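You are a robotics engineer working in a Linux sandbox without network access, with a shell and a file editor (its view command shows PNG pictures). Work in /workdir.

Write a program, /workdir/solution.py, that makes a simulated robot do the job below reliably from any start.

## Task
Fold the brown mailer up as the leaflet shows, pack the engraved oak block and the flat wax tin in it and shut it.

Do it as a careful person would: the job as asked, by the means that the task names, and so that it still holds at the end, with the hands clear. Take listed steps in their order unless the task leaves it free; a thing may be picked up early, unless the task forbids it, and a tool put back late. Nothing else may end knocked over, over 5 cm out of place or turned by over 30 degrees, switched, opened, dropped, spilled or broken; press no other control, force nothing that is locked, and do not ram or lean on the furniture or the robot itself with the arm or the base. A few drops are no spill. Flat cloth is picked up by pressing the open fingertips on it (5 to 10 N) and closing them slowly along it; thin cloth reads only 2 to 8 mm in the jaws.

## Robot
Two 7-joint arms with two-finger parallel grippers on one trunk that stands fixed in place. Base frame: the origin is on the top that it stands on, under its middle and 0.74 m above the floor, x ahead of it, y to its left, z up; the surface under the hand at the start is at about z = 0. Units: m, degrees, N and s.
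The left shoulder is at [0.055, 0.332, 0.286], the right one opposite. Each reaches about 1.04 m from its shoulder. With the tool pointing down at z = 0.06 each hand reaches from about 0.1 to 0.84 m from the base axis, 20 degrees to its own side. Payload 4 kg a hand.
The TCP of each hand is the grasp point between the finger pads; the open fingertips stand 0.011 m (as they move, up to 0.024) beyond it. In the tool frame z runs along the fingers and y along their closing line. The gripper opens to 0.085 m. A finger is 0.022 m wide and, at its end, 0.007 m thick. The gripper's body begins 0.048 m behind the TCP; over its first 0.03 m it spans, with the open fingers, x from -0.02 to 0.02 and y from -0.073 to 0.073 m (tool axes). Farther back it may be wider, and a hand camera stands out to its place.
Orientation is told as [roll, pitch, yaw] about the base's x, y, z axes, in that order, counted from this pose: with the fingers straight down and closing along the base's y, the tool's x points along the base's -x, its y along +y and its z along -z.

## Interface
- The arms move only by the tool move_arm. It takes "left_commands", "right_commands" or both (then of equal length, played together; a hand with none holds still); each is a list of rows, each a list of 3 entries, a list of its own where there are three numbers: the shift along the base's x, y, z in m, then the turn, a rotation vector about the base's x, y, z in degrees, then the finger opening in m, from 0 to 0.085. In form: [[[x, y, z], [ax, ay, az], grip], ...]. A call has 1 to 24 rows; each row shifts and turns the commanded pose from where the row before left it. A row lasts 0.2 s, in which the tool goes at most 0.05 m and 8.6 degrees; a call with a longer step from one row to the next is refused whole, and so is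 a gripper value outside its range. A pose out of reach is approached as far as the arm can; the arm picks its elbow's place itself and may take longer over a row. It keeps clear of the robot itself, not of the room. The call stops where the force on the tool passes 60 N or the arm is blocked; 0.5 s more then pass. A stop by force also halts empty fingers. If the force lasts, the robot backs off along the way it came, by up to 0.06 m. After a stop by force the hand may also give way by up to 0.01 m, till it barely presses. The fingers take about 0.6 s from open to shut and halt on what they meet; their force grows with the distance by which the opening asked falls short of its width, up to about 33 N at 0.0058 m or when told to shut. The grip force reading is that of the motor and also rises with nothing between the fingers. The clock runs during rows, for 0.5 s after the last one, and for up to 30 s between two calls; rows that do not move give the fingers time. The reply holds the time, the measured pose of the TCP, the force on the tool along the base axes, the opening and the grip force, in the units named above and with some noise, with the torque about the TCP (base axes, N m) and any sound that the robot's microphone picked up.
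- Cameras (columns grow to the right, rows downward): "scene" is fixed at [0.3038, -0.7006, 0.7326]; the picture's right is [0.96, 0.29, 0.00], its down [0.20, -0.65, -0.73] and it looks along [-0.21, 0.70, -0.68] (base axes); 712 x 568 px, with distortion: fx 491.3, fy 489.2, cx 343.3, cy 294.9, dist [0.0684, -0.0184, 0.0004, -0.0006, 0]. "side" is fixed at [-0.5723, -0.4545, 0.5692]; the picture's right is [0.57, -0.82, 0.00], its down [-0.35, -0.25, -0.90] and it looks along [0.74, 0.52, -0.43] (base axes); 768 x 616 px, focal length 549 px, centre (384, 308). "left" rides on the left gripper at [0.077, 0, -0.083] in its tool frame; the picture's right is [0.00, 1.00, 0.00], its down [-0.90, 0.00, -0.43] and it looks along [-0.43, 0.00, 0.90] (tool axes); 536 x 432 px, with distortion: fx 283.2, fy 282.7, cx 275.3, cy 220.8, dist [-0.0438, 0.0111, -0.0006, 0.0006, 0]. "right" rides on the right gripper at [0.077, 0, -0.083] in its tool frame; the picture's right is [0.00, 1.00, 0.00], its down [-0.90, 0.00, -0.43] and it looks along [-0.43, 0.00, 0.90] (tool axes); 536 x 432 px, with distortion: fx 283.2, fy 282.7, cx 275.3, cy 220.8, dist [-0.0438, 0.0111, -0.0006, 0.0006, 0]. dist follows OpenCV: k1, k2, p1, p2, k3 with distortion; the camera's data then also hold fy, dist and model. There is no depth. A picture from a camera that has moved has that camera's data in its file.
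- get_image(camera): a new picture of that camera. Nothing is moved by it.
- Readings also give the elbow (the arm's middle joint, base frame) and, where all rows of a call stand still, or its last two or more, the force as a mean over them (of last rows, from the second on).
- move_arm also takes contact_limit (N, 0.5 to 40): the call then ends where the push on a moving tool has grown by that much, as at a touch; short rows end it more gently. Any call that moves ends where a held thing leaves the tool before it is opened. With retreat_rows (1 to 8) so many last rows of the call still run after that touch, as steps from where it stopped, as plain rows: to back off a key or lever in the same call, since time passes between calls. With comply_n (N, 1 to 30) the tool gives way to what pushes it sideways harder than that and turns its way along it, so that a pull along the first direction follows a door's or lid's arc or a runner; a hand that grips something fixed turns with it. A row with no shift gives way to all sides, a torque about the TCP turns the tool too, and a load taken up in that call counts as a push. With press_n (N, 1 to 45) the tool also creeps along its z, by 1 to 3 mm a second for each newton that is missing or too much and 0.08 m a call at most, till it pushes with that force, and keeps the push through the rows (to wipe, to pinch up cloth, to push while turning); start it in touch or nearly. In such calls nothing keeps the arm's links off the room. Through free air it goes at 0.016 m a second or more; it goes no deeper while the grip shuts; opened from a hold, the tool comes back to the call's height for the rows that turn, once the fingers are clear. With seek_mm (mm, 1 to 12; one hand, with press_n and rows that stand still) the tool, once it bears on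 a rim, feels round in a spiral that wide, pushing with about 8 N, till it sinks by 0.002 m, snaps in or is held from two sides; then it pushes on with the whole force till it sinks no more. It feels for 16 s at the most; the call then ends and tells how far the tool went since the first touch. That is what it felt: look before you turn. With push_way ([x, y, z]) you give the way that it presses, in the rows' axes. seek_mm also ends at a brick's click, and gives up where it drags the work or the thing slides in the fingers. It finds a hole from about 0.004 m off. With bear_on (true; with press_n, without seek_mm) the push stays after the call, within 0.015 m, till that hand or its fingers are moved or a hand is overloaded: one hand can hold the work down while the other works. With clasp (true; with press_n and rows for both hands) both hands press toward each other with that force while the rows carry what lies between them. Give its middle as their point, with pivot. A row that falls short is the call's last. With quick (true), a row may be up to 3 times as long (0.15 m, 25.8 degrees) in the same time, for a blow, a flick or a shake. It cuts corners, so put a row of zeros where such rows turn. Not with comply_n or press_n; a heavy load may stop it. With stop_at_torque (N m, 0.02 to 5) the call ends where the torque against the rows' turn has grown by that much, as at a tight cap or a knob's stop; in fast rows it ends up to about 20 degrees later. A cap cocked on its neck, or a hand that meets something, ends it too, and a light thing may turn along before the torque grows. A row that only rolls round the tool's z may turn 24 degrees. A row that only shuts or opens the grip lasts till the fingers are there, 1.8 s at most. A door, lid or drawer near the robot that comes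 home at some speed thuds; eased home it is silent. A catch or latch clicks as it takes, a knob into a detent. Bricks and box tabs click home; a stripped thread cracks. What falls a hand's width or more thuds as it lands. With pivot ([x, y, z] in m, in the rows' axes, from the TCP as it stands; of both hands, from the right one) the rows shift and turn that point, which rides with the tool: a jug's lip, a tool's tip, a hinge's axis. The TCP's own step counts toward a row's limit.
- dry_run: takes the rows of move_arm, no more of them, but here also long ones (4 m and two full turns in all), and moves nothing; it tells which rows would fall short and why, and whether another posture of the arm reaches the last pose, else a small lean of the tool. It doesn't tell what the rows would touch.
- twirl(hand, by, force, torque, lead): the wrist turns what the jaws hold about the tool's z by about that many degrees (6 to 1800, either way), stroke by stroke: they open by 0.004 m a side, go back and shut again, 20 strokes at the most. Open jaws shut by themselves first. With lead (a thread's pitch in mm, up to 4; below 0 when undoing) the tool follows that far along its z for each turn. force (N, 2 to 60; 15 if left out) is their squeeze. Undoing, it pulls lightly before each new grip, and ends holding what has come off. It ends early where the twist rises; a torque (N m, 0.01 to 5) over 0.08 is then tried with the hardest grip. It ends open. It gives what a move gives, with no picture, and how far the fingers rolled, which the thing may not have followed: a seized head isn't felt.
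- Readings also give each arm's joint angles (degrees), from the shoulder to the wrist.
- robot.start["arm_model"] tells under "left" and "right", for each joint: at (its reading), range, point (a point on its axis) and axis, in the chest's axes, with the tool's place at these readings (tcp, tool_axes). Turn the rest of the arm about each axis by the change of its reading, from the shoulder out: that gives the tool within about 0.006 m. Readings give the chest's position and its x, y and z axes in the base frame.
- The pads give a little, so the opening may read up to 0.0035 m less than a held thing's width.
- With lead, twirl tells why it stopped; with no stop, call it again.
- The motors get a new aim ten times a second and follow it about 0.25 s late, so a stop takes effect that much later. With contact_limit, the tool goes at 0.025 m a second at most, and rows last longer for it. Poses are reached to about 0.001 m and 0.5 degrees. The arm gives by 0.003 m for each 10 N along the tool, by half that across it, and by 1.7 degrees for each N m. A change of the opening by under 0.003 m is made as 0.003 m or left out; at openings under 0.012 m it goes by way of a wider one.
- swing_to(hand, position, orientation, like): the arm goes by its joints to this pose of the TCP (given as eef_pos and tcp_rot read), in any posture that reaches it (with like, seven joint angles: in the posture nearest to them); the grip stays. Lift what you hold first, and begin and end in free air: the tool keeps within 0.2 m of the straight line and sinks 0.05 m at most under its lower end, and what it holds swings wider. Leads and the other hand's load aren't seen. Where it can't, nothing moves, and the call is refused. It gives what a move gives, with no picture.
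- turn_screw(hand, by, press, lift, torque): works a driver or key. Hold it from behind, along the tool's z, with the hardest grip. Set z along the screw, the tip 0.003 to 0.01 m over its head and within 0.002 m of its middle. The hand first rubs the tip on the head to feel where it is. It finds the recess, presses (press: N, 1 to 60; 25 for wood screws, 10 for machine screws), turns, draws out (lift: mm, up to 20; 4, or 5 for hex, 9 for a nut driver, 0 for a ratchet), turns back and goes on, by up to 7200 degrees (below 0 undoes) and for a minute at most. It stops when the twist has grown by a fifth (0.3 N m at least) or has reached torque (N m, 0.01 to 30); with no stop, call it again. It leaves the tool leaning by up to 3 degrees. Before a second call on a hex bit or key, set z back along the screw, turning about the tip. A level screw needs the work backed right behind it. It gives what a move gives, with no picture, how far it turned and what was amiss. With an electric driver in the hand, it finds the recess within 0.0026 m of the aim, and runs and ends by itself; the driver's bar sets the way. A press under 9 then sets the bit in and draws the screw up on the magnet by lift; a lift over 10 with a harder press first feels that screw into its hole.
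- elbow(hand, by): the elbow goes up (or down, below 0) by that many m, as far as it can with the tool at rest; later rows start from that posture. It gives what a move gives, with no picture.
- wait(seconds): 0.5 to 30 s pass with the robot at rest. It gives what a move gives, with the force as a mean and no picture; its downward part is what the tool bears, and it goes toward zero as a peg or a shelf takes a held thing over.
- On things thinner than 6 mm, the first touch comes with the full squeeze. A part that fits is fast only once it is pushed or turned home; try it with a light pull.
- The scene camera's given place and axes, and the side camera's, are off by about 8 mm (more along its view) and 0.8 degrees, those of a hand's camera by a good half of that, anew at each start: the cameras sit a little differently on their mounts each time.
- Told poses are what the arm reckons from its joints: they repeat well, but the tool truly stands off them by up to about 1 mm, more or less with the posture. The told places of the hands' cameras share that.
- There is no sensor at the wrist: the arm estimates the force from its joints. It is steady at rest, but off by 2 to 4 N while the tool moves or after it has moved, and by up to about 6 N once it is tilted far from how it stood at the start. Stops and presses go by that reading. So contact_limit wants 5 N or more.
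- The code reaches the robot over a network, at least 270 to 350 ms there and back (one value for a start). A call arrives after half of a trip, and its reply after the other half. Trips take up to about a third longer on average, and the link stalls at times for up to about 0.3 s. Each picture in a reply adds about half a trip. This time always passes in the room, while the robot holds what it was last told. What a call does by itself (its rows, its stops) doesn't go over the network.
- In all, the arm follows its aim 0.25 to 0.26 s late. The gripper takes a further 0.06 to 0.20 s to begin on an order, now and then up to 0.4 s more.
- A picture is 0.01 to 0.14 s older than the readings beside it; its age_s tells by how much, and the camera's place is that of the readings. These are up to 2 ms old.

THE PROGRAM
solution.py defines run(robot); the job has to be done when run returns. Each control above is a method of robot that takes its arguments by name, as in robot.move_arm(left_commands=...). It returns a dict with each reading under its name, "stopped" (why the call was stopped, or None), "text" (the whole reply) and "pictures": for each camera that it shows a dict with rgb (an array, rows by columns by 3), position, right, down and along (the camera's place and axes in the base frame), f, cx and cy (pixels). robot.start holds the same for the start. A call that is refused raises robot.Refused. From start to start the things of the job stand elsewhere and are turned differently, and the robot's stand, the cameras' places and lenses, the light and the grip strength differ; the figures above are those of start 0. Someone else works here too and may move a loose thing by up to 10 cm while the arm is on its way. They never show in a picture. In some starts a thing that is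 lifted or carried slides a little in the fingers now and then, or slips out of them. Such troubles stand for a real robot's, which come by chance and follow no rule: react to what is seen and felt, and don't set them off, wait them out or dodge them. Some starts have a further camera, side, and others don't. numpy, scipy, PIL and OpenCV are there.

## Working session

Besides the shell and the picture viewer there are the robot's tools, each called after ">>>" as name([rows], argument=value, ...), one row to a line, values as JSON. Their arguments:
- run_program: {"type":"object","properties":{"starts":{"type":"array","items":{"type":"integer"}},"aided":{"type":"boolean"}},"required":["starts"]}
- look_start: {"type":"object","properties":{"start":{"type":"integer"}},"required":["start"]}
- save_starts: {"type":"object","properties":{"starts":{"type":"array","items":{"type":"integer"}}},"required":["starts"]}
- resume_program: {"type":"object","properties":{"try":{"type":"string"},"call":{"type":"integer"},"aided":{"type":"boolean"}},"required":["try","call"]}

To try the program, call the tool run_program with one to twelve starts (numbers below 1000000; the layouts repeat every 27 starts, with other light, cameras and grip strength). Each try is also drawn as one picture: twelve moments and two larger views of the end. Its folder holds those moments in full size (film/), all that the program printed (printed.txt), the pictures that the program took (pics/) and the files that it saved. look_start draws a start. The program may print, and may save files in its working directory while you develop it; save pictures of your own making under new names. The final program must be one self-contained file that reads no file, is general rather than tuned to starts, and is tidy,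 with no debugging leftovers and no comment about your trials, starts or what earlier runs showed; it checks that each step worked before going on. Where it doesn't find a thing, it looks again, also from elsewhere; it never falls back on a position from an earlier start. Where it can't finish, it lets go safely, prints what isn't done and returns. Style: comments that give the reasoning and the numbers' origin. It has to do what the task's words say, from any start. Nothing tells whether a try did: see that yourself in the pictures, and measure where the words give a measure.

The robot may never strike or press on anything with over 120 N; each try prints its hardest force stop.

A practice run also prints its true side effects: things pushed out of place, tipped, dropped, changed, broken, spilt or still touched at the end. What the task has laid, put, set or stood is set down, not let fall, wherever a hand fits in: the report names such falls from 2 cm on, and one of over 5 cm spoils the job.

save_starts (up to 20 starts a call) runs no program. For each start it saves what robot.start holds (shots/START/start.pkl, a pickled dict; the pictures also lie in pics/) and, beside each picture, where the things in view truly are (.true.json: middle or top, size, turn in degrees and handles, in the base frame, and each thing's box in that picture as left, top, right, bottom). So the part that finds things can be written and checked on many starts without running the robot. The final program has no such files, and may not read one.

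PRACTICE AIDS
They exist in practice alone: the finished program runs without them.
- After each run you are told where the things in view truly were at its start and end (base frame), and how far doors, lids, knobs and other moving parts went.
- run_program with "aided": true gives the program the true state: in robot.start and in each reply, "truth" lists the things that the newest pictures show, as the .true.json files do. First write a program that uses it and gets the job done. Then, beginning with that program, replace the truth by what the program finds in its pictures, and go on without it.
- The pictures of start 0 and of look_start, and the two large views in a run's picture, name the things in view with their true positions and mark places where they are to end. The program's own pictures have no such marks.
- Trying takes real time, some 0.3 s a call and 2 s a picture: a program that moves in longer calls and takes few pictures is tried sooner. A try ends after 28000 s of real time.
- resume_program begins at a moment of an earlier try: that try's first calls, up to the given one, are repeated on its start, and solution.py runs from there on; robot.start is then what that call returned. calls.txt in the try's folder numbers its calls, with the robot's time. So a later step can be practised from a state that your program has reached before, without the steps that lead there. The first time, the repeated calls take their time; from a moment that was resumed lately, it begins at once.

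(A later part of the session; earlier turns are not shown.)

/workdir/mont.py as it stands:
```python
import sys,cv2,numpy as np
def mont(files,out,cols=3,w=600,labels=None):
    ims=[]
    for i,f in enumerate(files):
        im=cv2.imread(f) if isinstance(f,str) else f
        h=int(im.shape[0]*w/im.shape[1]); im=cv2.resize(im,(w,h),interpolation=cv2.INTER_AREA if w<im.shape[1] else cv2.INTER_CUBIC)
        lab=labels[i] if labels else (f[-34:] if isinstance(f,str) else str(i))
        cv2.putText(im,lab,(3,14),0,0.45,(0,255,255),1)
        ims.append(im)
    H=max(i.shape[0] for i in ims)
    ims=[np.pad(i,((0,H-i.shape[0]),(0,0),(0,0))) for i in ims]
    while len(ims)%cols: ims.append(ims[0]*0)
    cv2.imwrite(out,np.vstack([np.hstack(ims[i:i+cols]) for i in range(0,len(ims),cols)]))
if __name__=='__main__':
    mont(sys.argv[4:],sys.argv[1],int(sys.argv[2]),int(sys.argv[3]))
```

View /workdir/v/a.png

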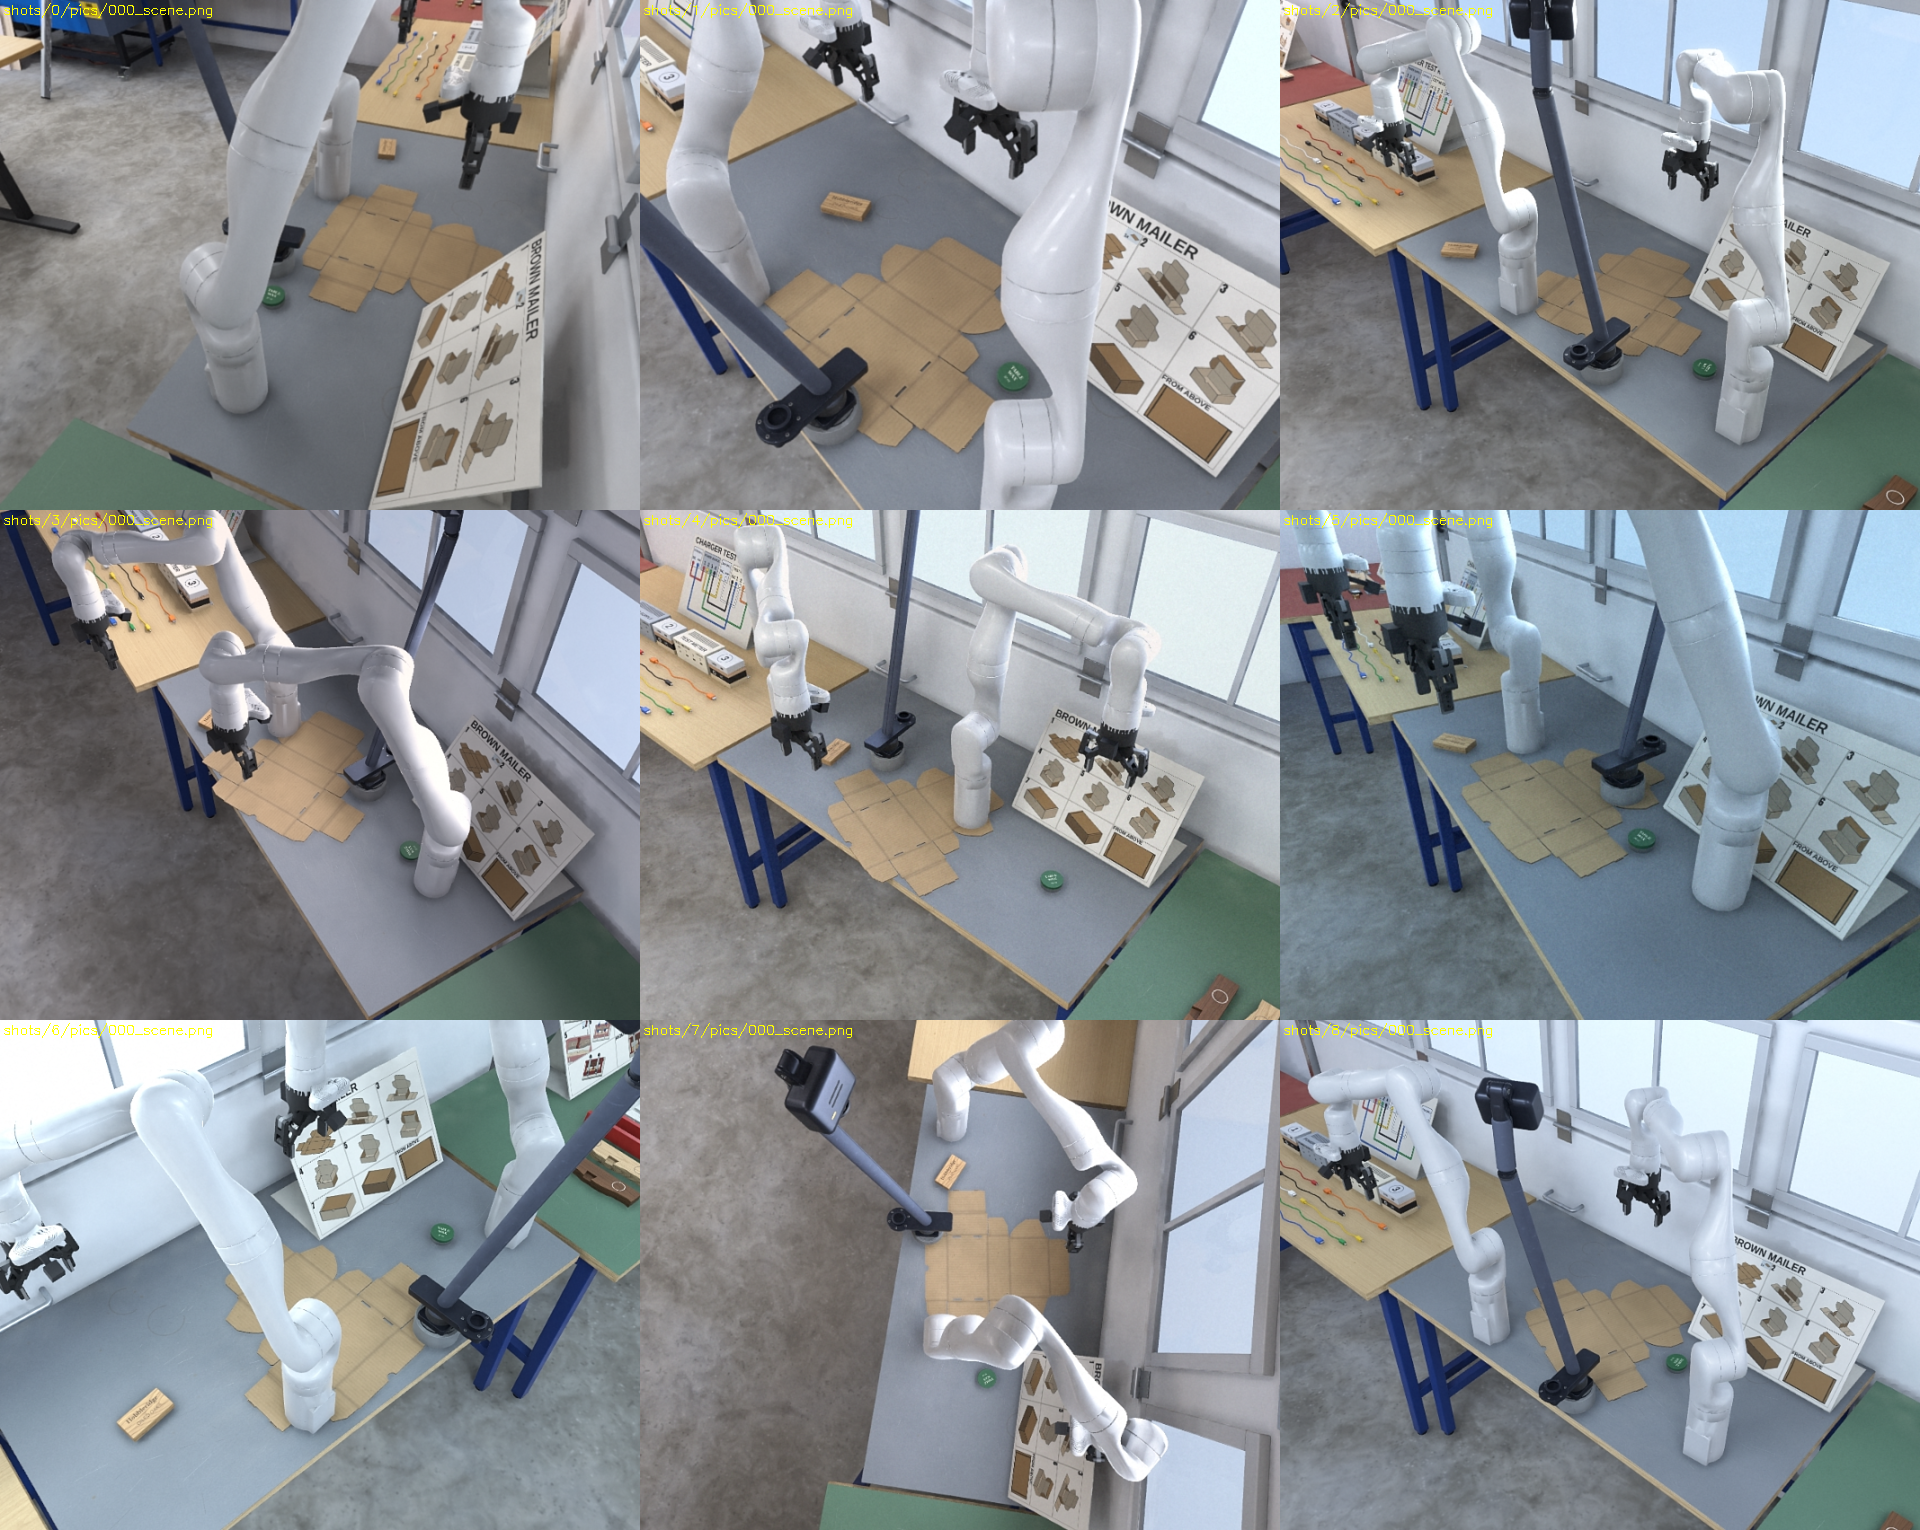

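View /workdir/v/b.png

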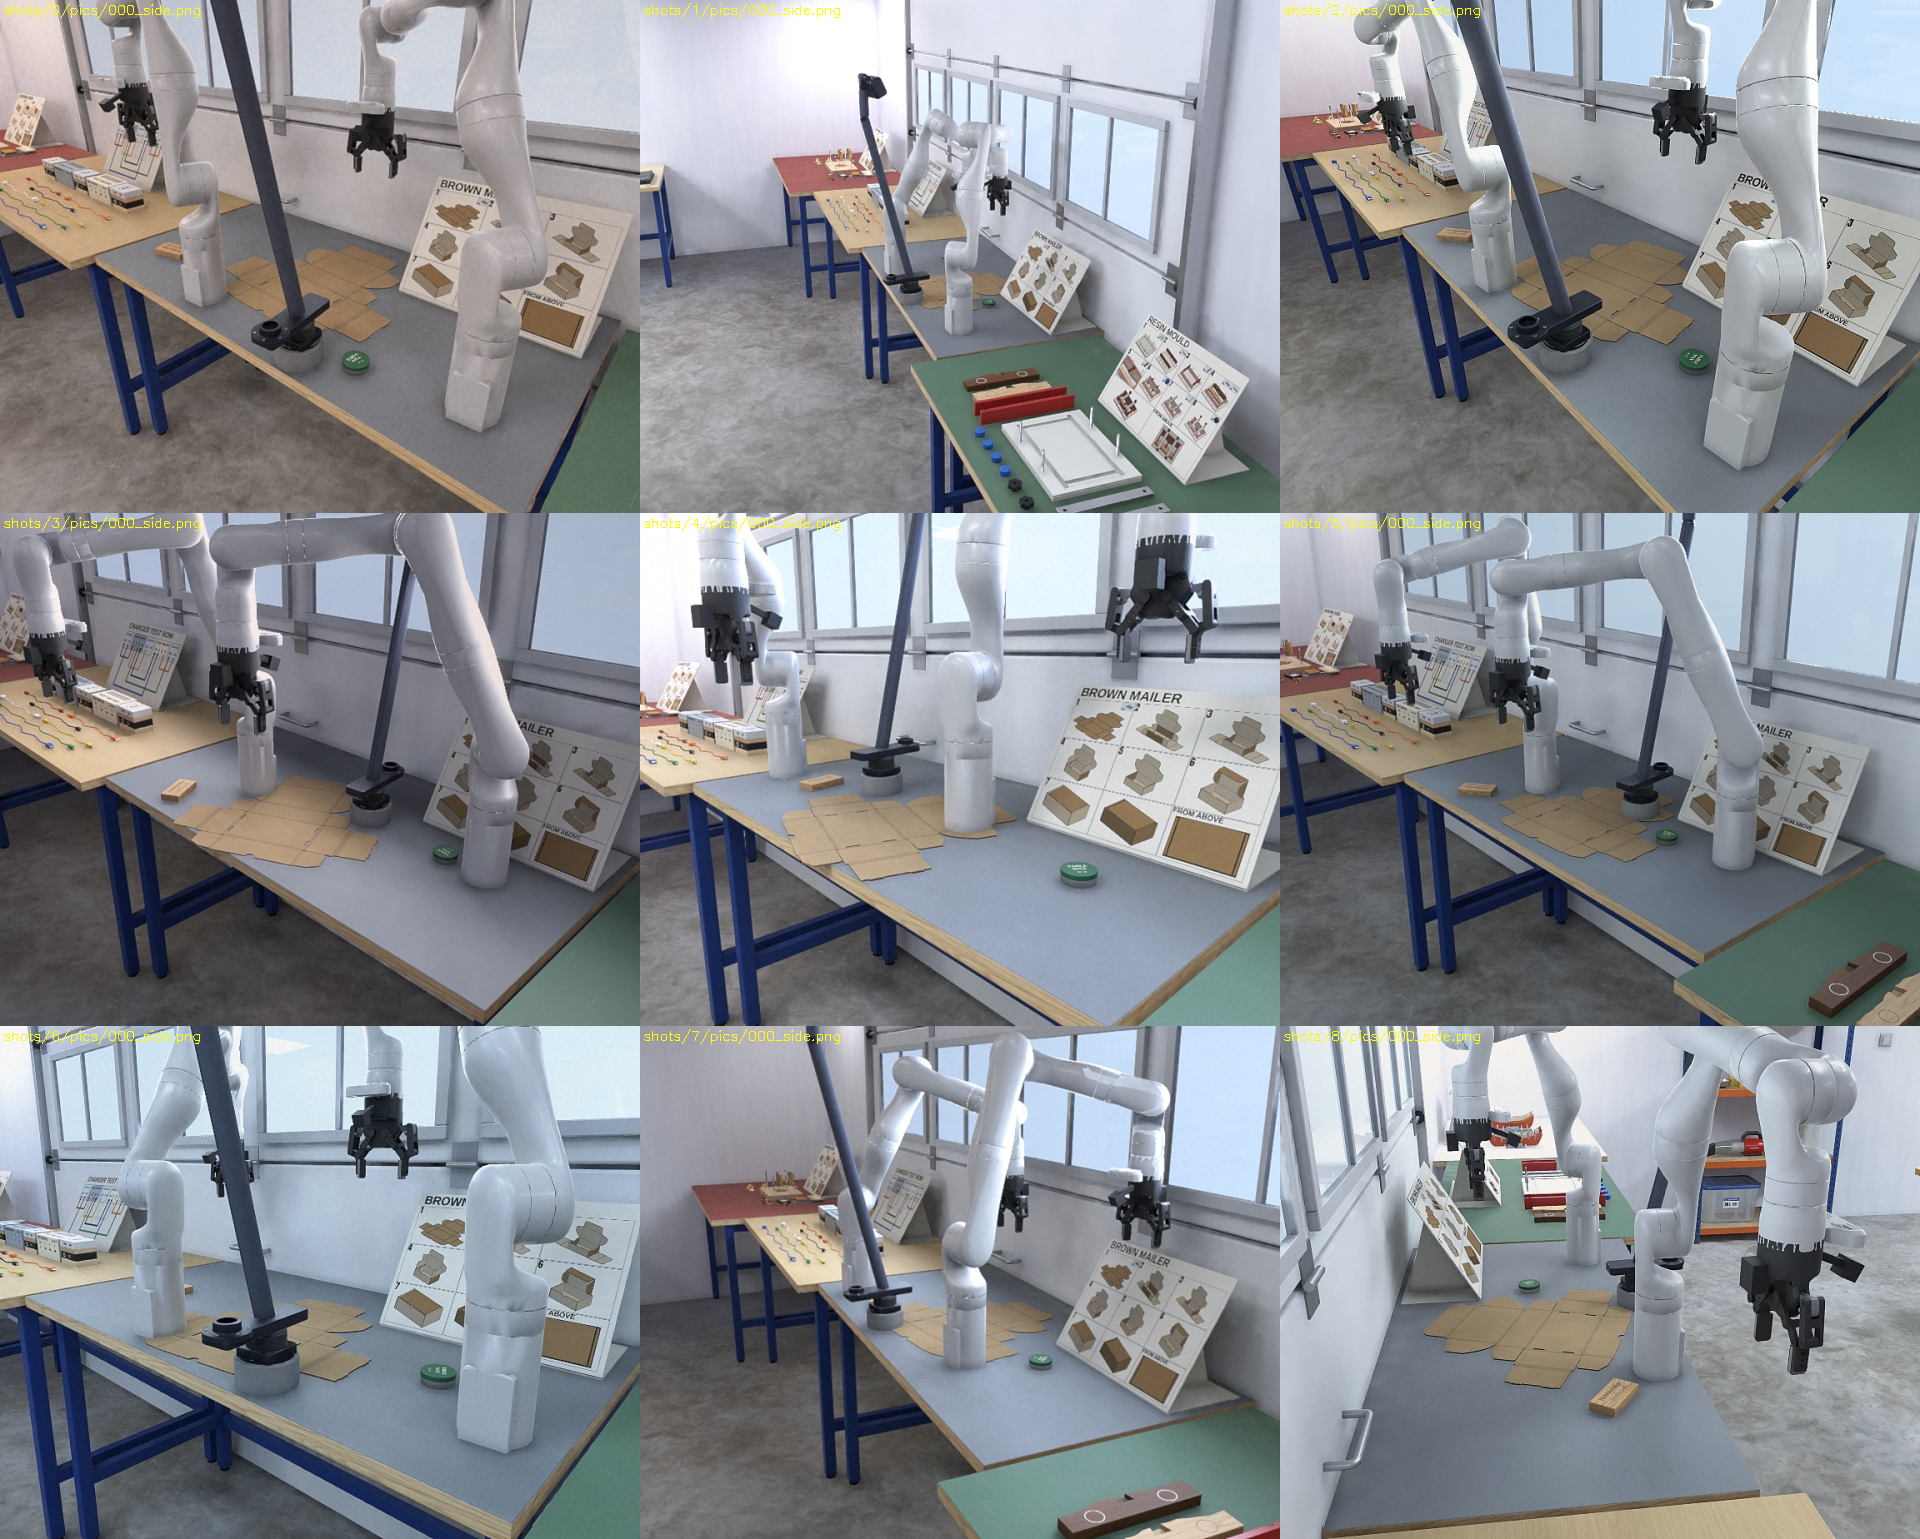

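```bash
cd /workdir; cat > lib0.py <<'E'
import numpy as np, cv2, time
from scipy.spatial.transform import Rotation as Rot
R0=np.diag([-1.,1.,-1.])
def rpy2R(r): return Rot.from_euler('xyz',r,degrees=True).as_matrix()@R0
def R2rpy(R): return Rot.from_matrix(R@R0.T).as_euler('xyz',degrees=True)
def unit(v):
    v=np.asarray(v,float); return v/np.linalg.norm(v)
def rotv(v): return Rot.from_rotvec(np.asarray(v,float),degrees=True).as_matrix()
class Bot:
    def __init__(s,robot):
        s.r=robot; s.last=robot.start
        s.p={h:np.array(s.last[h+'_eef_pos']) for h in('left','right')}
        s.R={h:rpy2R(s.last[h+'_tcp_rot']) for h in('left','right')}
        s.g={h:min(.085,s.last[h+'_grip_width']) for h in('left','right')}
    def sync(s,h):
        s.p[h]=np.array(s.last[h+'_eef_pos']); s.R[h]=rpy2R(s.last[h+'_tcp_rot'])
    def go(s,h,p=None,R=None,g=None,step=.04,astep=8,**kw):
        p=s.p[h] if p is None else np.asarray(p,float); R=s.R[h] if R is None else R
        g=s.g[h] if g is None else g
        d=p-s.p[h]; rv=Rot.from_matrix(R@s.R[h].T).as_rotvec(degrees=True)
        n=int(max(1,np.ceil(np.linalg.norm(d)/step),np.ceil(np.linalg.norm(rv)/astep)))
        rows=[[list(d/n),list(rv/n),g]]*n
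        for i in range(0,n,24):
            s.last=s.r.move_arm(**{h+'_commands':rows[i:i+24]},**kw)
            if s.last['stopped']:
                print('stopped',s.last['stopped']); s.sync(h); s.g[h]=g; return s.last
        s.p[h],s.R[h],s.g[h]=p,R,g
        return s.last
    def look(s,h,cam,at,hint):
        # tool pose that puts the camera at cam looking at `at`; hint = picture's right
        a=unit(np.subtract(at,cam)); r=unit(hint-a*np.dot(hint,a)); d=np.cross(a,r)
        C=np.array([[0,1,0],[-.9023,0,-.431],[-.431,0,.9023]]).T
        R=np.array([r,d,a]).T@C.T
        return s.go(h,np.array(cam)-R@np.array([.077,0,-.083]),R)
E
cat lib0.py > solution.py; cat >> solution.py <<'E'
def run(robot):
    b=Bot(robot)
    print(dir(robot))
    for cam,at in [((.27,-.13,.30),(.40,-.13,.17)),((.27,-.25,.30),(.40,-.25,.17)),((.27,-.37,.30),(.40,-.37,.17)),((.25,-.37,.22),(.38,-.37,.08)),((.25,-.25,.22),(.38,-.25,.08)),((.25,-.13,.22),(.38,-.13,.08))]:
        t=time.time()
        cam=np.array(cam)+[-.04,0,.0]
        r=b.look('right',cam,at,np.array([0,1.,0]))
        print(time.time()-t,list(r['pictures']) if 'pictures' in r else None); print(r['text'])
        r=robot.get_image(camera='right')
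        print(r['text'], list(r))
    b.go('right',b.p['right']+[0,0,.15])
    b.look('right',(.25,.12,.40),(.25,.12,0),np.array([0,1.,0]))
    robot.get_image(camera='right')
    b.look('right',(.2,.0,.2),(.2,.0,0),np.array([0,1.,0]))
    robot.get_image(camera='right')
E
```

```text
(no output)
```

>>> run_program(starts=[0], aided=true)

```text
start 0: the program ran to its end; ended at 22 s after 17 calls; force stops 0; side effects: none; picture: runs/003_start0/film.png
truly, at the start (base frame, m): brown mailer middle [0.201, 0.155, 0.002], turned -99.0 degrees; engraved oak block middle [0.17, 0.595, 0.01], turned 96.0 degrees; brown mailer inside top [0.205, 0.154, 0.003], turned -99.0 degrees; flat wax tin middle [0.037, -0.109, 0.01], turned -10.0 degrees; brown mailer right lid wing middle [0.37, 0.01, 0.002], turned to 0.0 degrees (shut 90.0, open 0.0); brown mailer lid middle [0.388, 0.126, 0.002], turned to -0.0 degrees (shut 90.0, open 0.0); brown mailer right back ear middle [0.274, 0.014, 0.002], turned to 0.0 degrees (shut 90.0, open 0.0); brown mailer back wall middle [0.296, 0.14, 0.002], turned to -0.0 degrees (shut 90.0, open 0.0); brown mailer tuck flap middle [0.476, 0.112, 0.002], turned to -0.0 degrees (shut 90.0, open 0.0); brown mailer left lid wing middle [0.406, 0.241, 0.002], turned to 0.0 degrees (shut 90.0, open 0.0); brown mailer right outer wall middle [0.18, 0.019, 0.002], turned to 0.0 degrees (shut 90.0, open 0.0); brown mailer right wall top middle [0.175, -0.017, 0.002], turned to 0.0 degrees (shut 90.0, open 0.0); brown mailer left back ear middle [0.314, 0.266, 0.002], turned to 0.0 degrees (shut 90.0, open 0.0); brown mailer right inner wall middle [0.169, -0.053, 0.002], turned to 0.0 degrees (shut 90.0, open 0.0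); mailer leaflet middle [0.431, -0.262, 0.133], turned -95.0 degrees; brown mailer left outer wall middle [0.223, 0.29, 0.002], turned to 0.0 degrees (shut 90.0, open 0.0)
truly, at the end (base frame, m): brown mailer middle [0.201, 0.155, 0.002], turned -99.0 degrees; engraved oak block middle [0.17, 0.595, 0.01], turned 96.0 degrees; brown mailer inside top [0.205, 0.154, 0.003], turned -99.0 degrees; flat wax tin middle [0.037, -0.109, 0.01], turned -10.0 degrees; brown mailer right back ear middle [0.274, 0.014, 0.002], turned to 0.0 degrees (shut 90.0, open 0.0); brown mailer right outer wall middle [0.18, 0.019, 0.002], turned to 0.0 degrees (shut 90.0, open 0.0); brown mailer right wall top middle [0.175, -0.017, 0.002], turned to 0.0 degrees (shut 90.0, open 0.0); brown mailer right inner wall middle [0.169, -0.053, 0.002], turned to 0.0 degrees (shut 90.0, open 0.0); brown mailer right lid wing middle [0.37, 0.01, 0.002], turned to 0.0 degrees (shut 90.0, open 0.0); brown mailer back wall middle [0.296, 0.14, 0.002], turned to -0.0 degrees (shut 90.0, open 0.0); brown mailer right front ear middle [0.089, 0.043, 0.002], turned to -0.0 degrees (shut 90.0, open 0.0); brown mailer lid middle [0.388, 0.126, 0.002], turned to -0.0 degrees (shut 90.0, open 0.0); brown mailer front wall middle [0.108, 0.169, 0.002], turned to 0.0 degrees (shut 90.0, open 0.0); brown mailer tuck flap middle [0.476, 0.112, 0.002], turned to -0.0 degrees (shut 90.0, open 0.0); brown mailer left back ear middle [0.314, 0.266, 0.002], turned to 0.0 degrees (shut 90.0, open 0.0); brown mailer left outer wall middle [0.223, 0.29, 0.002], turned to 0.0 degrees (shut 90.0, open 0.0)
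truly, parts that move: brown mailer right lid wing turns from 90 (shut) to 0 (open) degrees: 0 at the start, 0 to 0 on the way, 0 at the end; brown mailer lid turns from 90 (shut) to 0 (open) degrees: -0 at the start, -0 to -0 on the way, -0 at the end; brown mailer right back ear turns from 90 (shut) to 0 (open) degrees: 0 at the start, 0 to 0 on the way, 0 at the end; brown mailer back wall turns from 90 (shut) to 0 (open) degrees: -0 at the start, -0 to -0 on the way, -0 at the end; brown mailer tuck flap turns from 90 (shut) to 0 (open) degrees: -0 at the start, -0 to -0 on the way, -0 at the end; brown mailer left lid wing turns from 90 (shut) to 0 (open) degrees: 0 at the start, 0 to 0 on the way, 0 at the end; brown mailer right outer wall turns from 90 (shut) to 0 (open) degrees: 0 at the start, 0 to 0 on the way, 0 at the end; brown mailer right wall top turns from 90 (shut) to 0 (open) degrees: 0 at the start, 0 to 0 on the way, 0 at the end
eft_force: [-0.4, 1.0, 0.2]
left_moment: [-0.17, -0.02, 0.05]
left_grip_width: 0.0851
left_grip_force: 0.1
left_joint angles: [-64.1, 5.7, 9.0, 97.2, -0.9, 77.1, -106.8]
left_elbow: [0.0739, 0.3709, 0.704]
right_eef_pos: [0.3241, -0.3706, 0.2141]
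right_tcp_rot: [-0.3, -25.6, 0.2]
right_force: [0.6, -0.5, -0.1]
right_moment: [0.05, 0.17, 0.08]
right_grip_width: 0.0851
right_grip_force: 0.1
right_joint angles: [24.0, -18.7, 29.4, 144.9, 14.8, 26.5, 174.5]
right_elbow: [-0.058, -0.3891, 0.6851]
right hand out of reach, approached as far as the arm can: row 2 (row 2: joint 4, 7 at its end (1 is at the shoulder); short by 0.009 m and 0.0 degrees)
right joints allow a turn about the tool's z of: [360.0, -10.0]
chest position: [0.0, 0.0001, 0.286]
chest axes: [[1.0, 0.0, 0.0], [0.0, 1.0, 0.0], [0.0, 0.0, 1.0]]
taken ['stopped', 'text', 'taken', 'truth', 'pictures']
1.6088244915008545 []
t: 11.5
left_eef_pos: [0.1688, 0.6625, 0.3247]
left_tcp_rot: [0.1, 0.0, 0.0]
left_force: [-0.2, 0.7, 0.0]
left_moment: [-0.14, 0.0, 0.05]
left_grip_width: 0.0851
left_grip_force: 0.0
left_joint angles: [-64.1, 5.7, 9.0, 97.3, -0.9, 77.1, -106.8]
left_elbow: [0.0739, 0.3709, 0.704]
right_eef_pos: [0.3242, -0.2502, 0.2138]
right_tcp_rot: [-0.5, -25.7, 0.1]
right_force: [0.8, -1.3, -0.2]
right_moment: [0.01, -0.06, 0.13]
right_grip_width: 0.0851
right_grip_force: 0.1
right_joint angles: [4.9, -12.0, -21.2, 141.7, 15.8, 27.5, 140.9]
right_elbow: [-0.0289, -0.3428, 0.6971]
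right joints allow a turn about the tool's z of: [360.0, -120.0]
chest position: [0.0, 0.0001, 0.286]
chest axes: [[1.0, 0.0, 0.0], [0.0, 1.0, 0.0], [0.0, 0.0, 1.0]]
taken ['stopped', 'text', 'taken', 'truth', 'pictures']
1.5730829238891602 []
t: 14.1
left_eef_pos: [0.1688, 0.6626, 0.3246]
left_tcp_rot: [0.0, 0.0, 0.0]
left_force: [-0.2, 0.8, 0.2]
left_moment: [-0.15, 0.02, 0.05]
left_grip_width: 0.0851
left_grip_force: 0.0
left_joint angles: [-64.1, 5.7, 9.0, 97.2, -0.9, 77.1, -106.8]
left_elbow: [0.0739, 0.3709, 0.704]
right_eef_pos: [0.3244, -0.1304, 0.2144]
right_tcp_rot: [-0.3, -25.6, 0.2]
right_force: [1.0, -1.6, 0.9]
right_moment: [0.2, 0.07, 0.2]
right_grip_width: 0.0851
right_grip_force: 0.0
right_joint angles: [4.1, 4.2, -54.4, 130.2, 40.6, 40.6, 92.2]
right_elbow: [0.0861, -0.336, 0.706]
right joints allow a turn about the tool's z of: [270.0, -130.0]
chest position: [0.0, 0.0001, 0.286]
chest axes: [[1.0, 0.0, 0.0], [0.0, 1.0, 0.0], [0.0, 0.0, 1.0]]
taken ['stopped', 'text', 'taken', 'truth', 'pictures']
```

```bash
cd /workdir; ls runs/003_start0 runs/003_start0/pics; head -c 1500 runs/003_start0/printed.txt; cat runs/003_start0/calls.txt | cut -c1-200; python3 mont.py v/a.png 3 640 $(ls runs/003_start0/pics/*right.png | tail -8 | head -6)
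```

```text
runs/003_start0:
calls.txt
film
film.png
pics
printed.txt
solution.py

runs/003_start0/pics:
000_left.json
000_left.png
000_right.json
000_right.png
000_scene.json
000_scene.png
000_side.json
000_side.png
002_right.json
002_right.png
004_right.json
004_right.png
007_right.json
007_right.png
009_right.json
009_right.png
012_right.json
012_right.png
014_right.json
014_right.png
018_right.json
018_right.png
020_right.json
020_right.png
['Refused', '__class__', '__delattr__', '__dict__', '__dir__', '__doc__', '__eq__', '__firstlineno__', '__format__', '__ge__', '__getattr__', '__getattribute__', '__getstate__', '__gt__', '__hash__', '__init__', '__init_subclass__', '__le__', '__lt__', '__module__', '__ne__', '__new__', '__reduce__', '__reduce_ex__', '__repr__', '__setattr__', '__sizeof__', '__static_attributes__', '__str__', '__subclasshook__', '__weakref__', '_answer', '_n', 'start']
1.6406192779541016 []
t: 1.8
left_eef_pos: [0.1687, 0.6626, 0.3245]
left_tcp_rot: [0.0, 0.0, 0.0]
left_force: [0.2, 0.1, 0.0]
left_moment: [-0.04, 0.01, -0.03]
left_grip_width: 0.0851
left_grip_force: 0.0
left_joint angles: [-64.1, 5.8, 9.0, 97.2, -0.9, 77.1, -106.7]
left_elbow: [0.0739, 0.3709, 0.704]
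right_eef_pos: [0.3357, -0.1301, 0.2615]
right_tcp_rot: [0.3, -27.3, 0.3]
right_force: [1.4, -0.7, 0.1]
right_moment: [0.16, 0.31, 0.11]
right_grip_width: 0.0851
right_grip_force: 0.1
right_joint angles: [57.0, -3.6, 1.3, 126.1, 31.7, 45.6, 104.5]
right_elbow: [0.05, -0.3551, 0.7059]
right joints allow a turn about the tool's z of: [280.0, -70.0]
chest position: [0.0, 0.0001, 0.286]
chest axes: [[1.0, 0.0, 0.0], [0.0, 1.0, 0.0], [0.0, 0.0, 1.0]]
taken ['stopped', 'text', 'taken', 'truth', 'pictures']
1.3161201477050781 []
t: 4.0
left_eef_pos: [0.1688, 0.6625, 0.3245]
left_tcp_rot: [0.0, 0.0, 0.0]
left_force: [0.2, 0.0, 0.2]
left_moment: [-0.06, 0.05, 0.07]
left_grip_width: 0.0851
left_grip_force: 0.1
left_joint angles: [-64.1, 5.1 1.8 s move_arm
2 2.2 s get_image
3 4.0 s move_arm
4 4.4 s get_image
5 6.0 s move_arm
6 6.4 s get_image
7 9.1 s move_arm
8 9.5 s get_image
9 11.5 s move_arm
10 11.9 s get_image
11 14.1 s move_arm
12 14.5 s get_image
13 16.5 s move_arm
14 18.7 s move_arm
15 19.1 s get_image
16 21.4 s move_arm
17 21.7 s get_image
```

View /workdir/v/a.png

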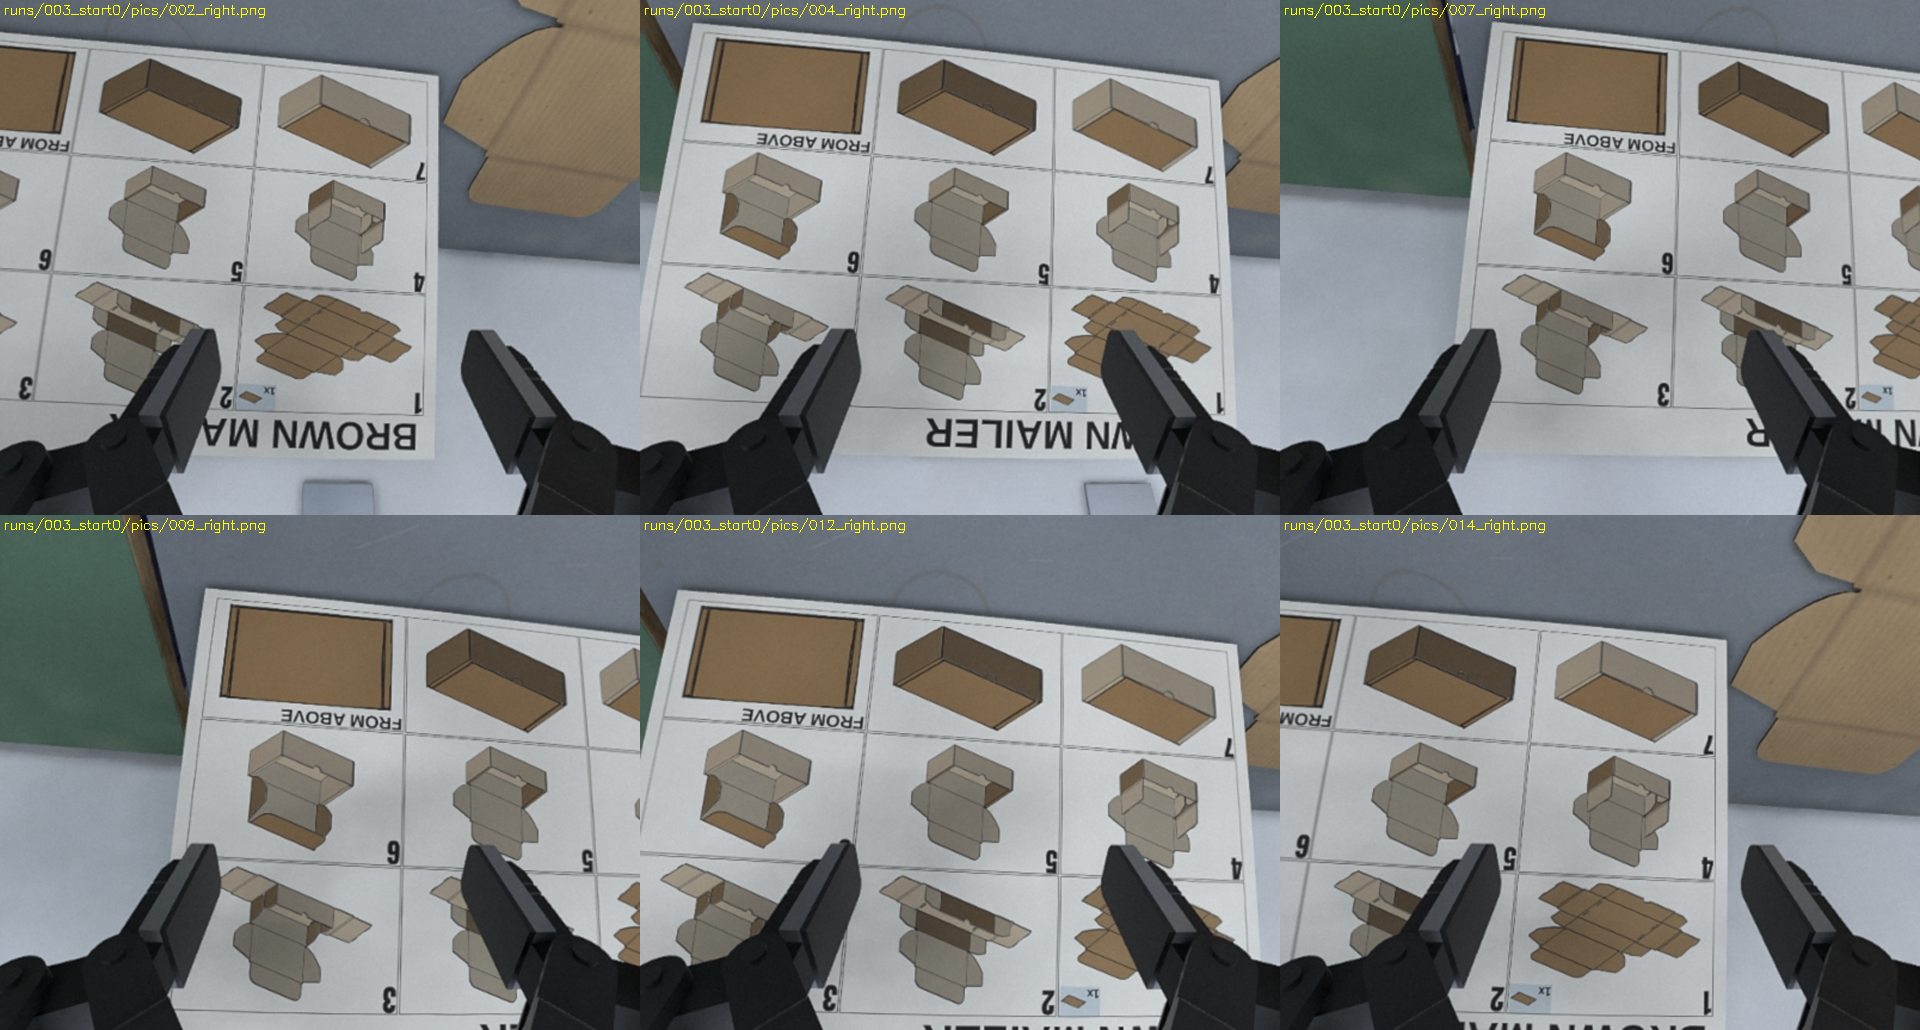

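```bash
cd /workdir; python3 -c "
import cv2,numpy as np
from mont import mont
P='runs/003_start0/pics/'
def c(n,x,y):
    im=cv2.imread(P+n+'_right.png'); s=536/640
    x=int(x*s);y=int(y*s); return cv2.resize(im[max(0,y-55):y+55,max(0,x-72):x+72][::-1,::-1],(576,440),interpolation=cv2.INTER_LANCZOS4)
mont([c('014',335,420),c('012',315,420),c('009',295,420),c('014',352,298),c('012',322,288),c('009',302,275),c('014',345,177),c('012',328,163),c('009',308,143)],'v/a.png',3,576,list('123456789'))
"; python3 mont.py v/b.png 2 900 runs/003_start0/pics/018_right.png runs/003_start0/pics/020_right.png
```

```text
(no output)
```

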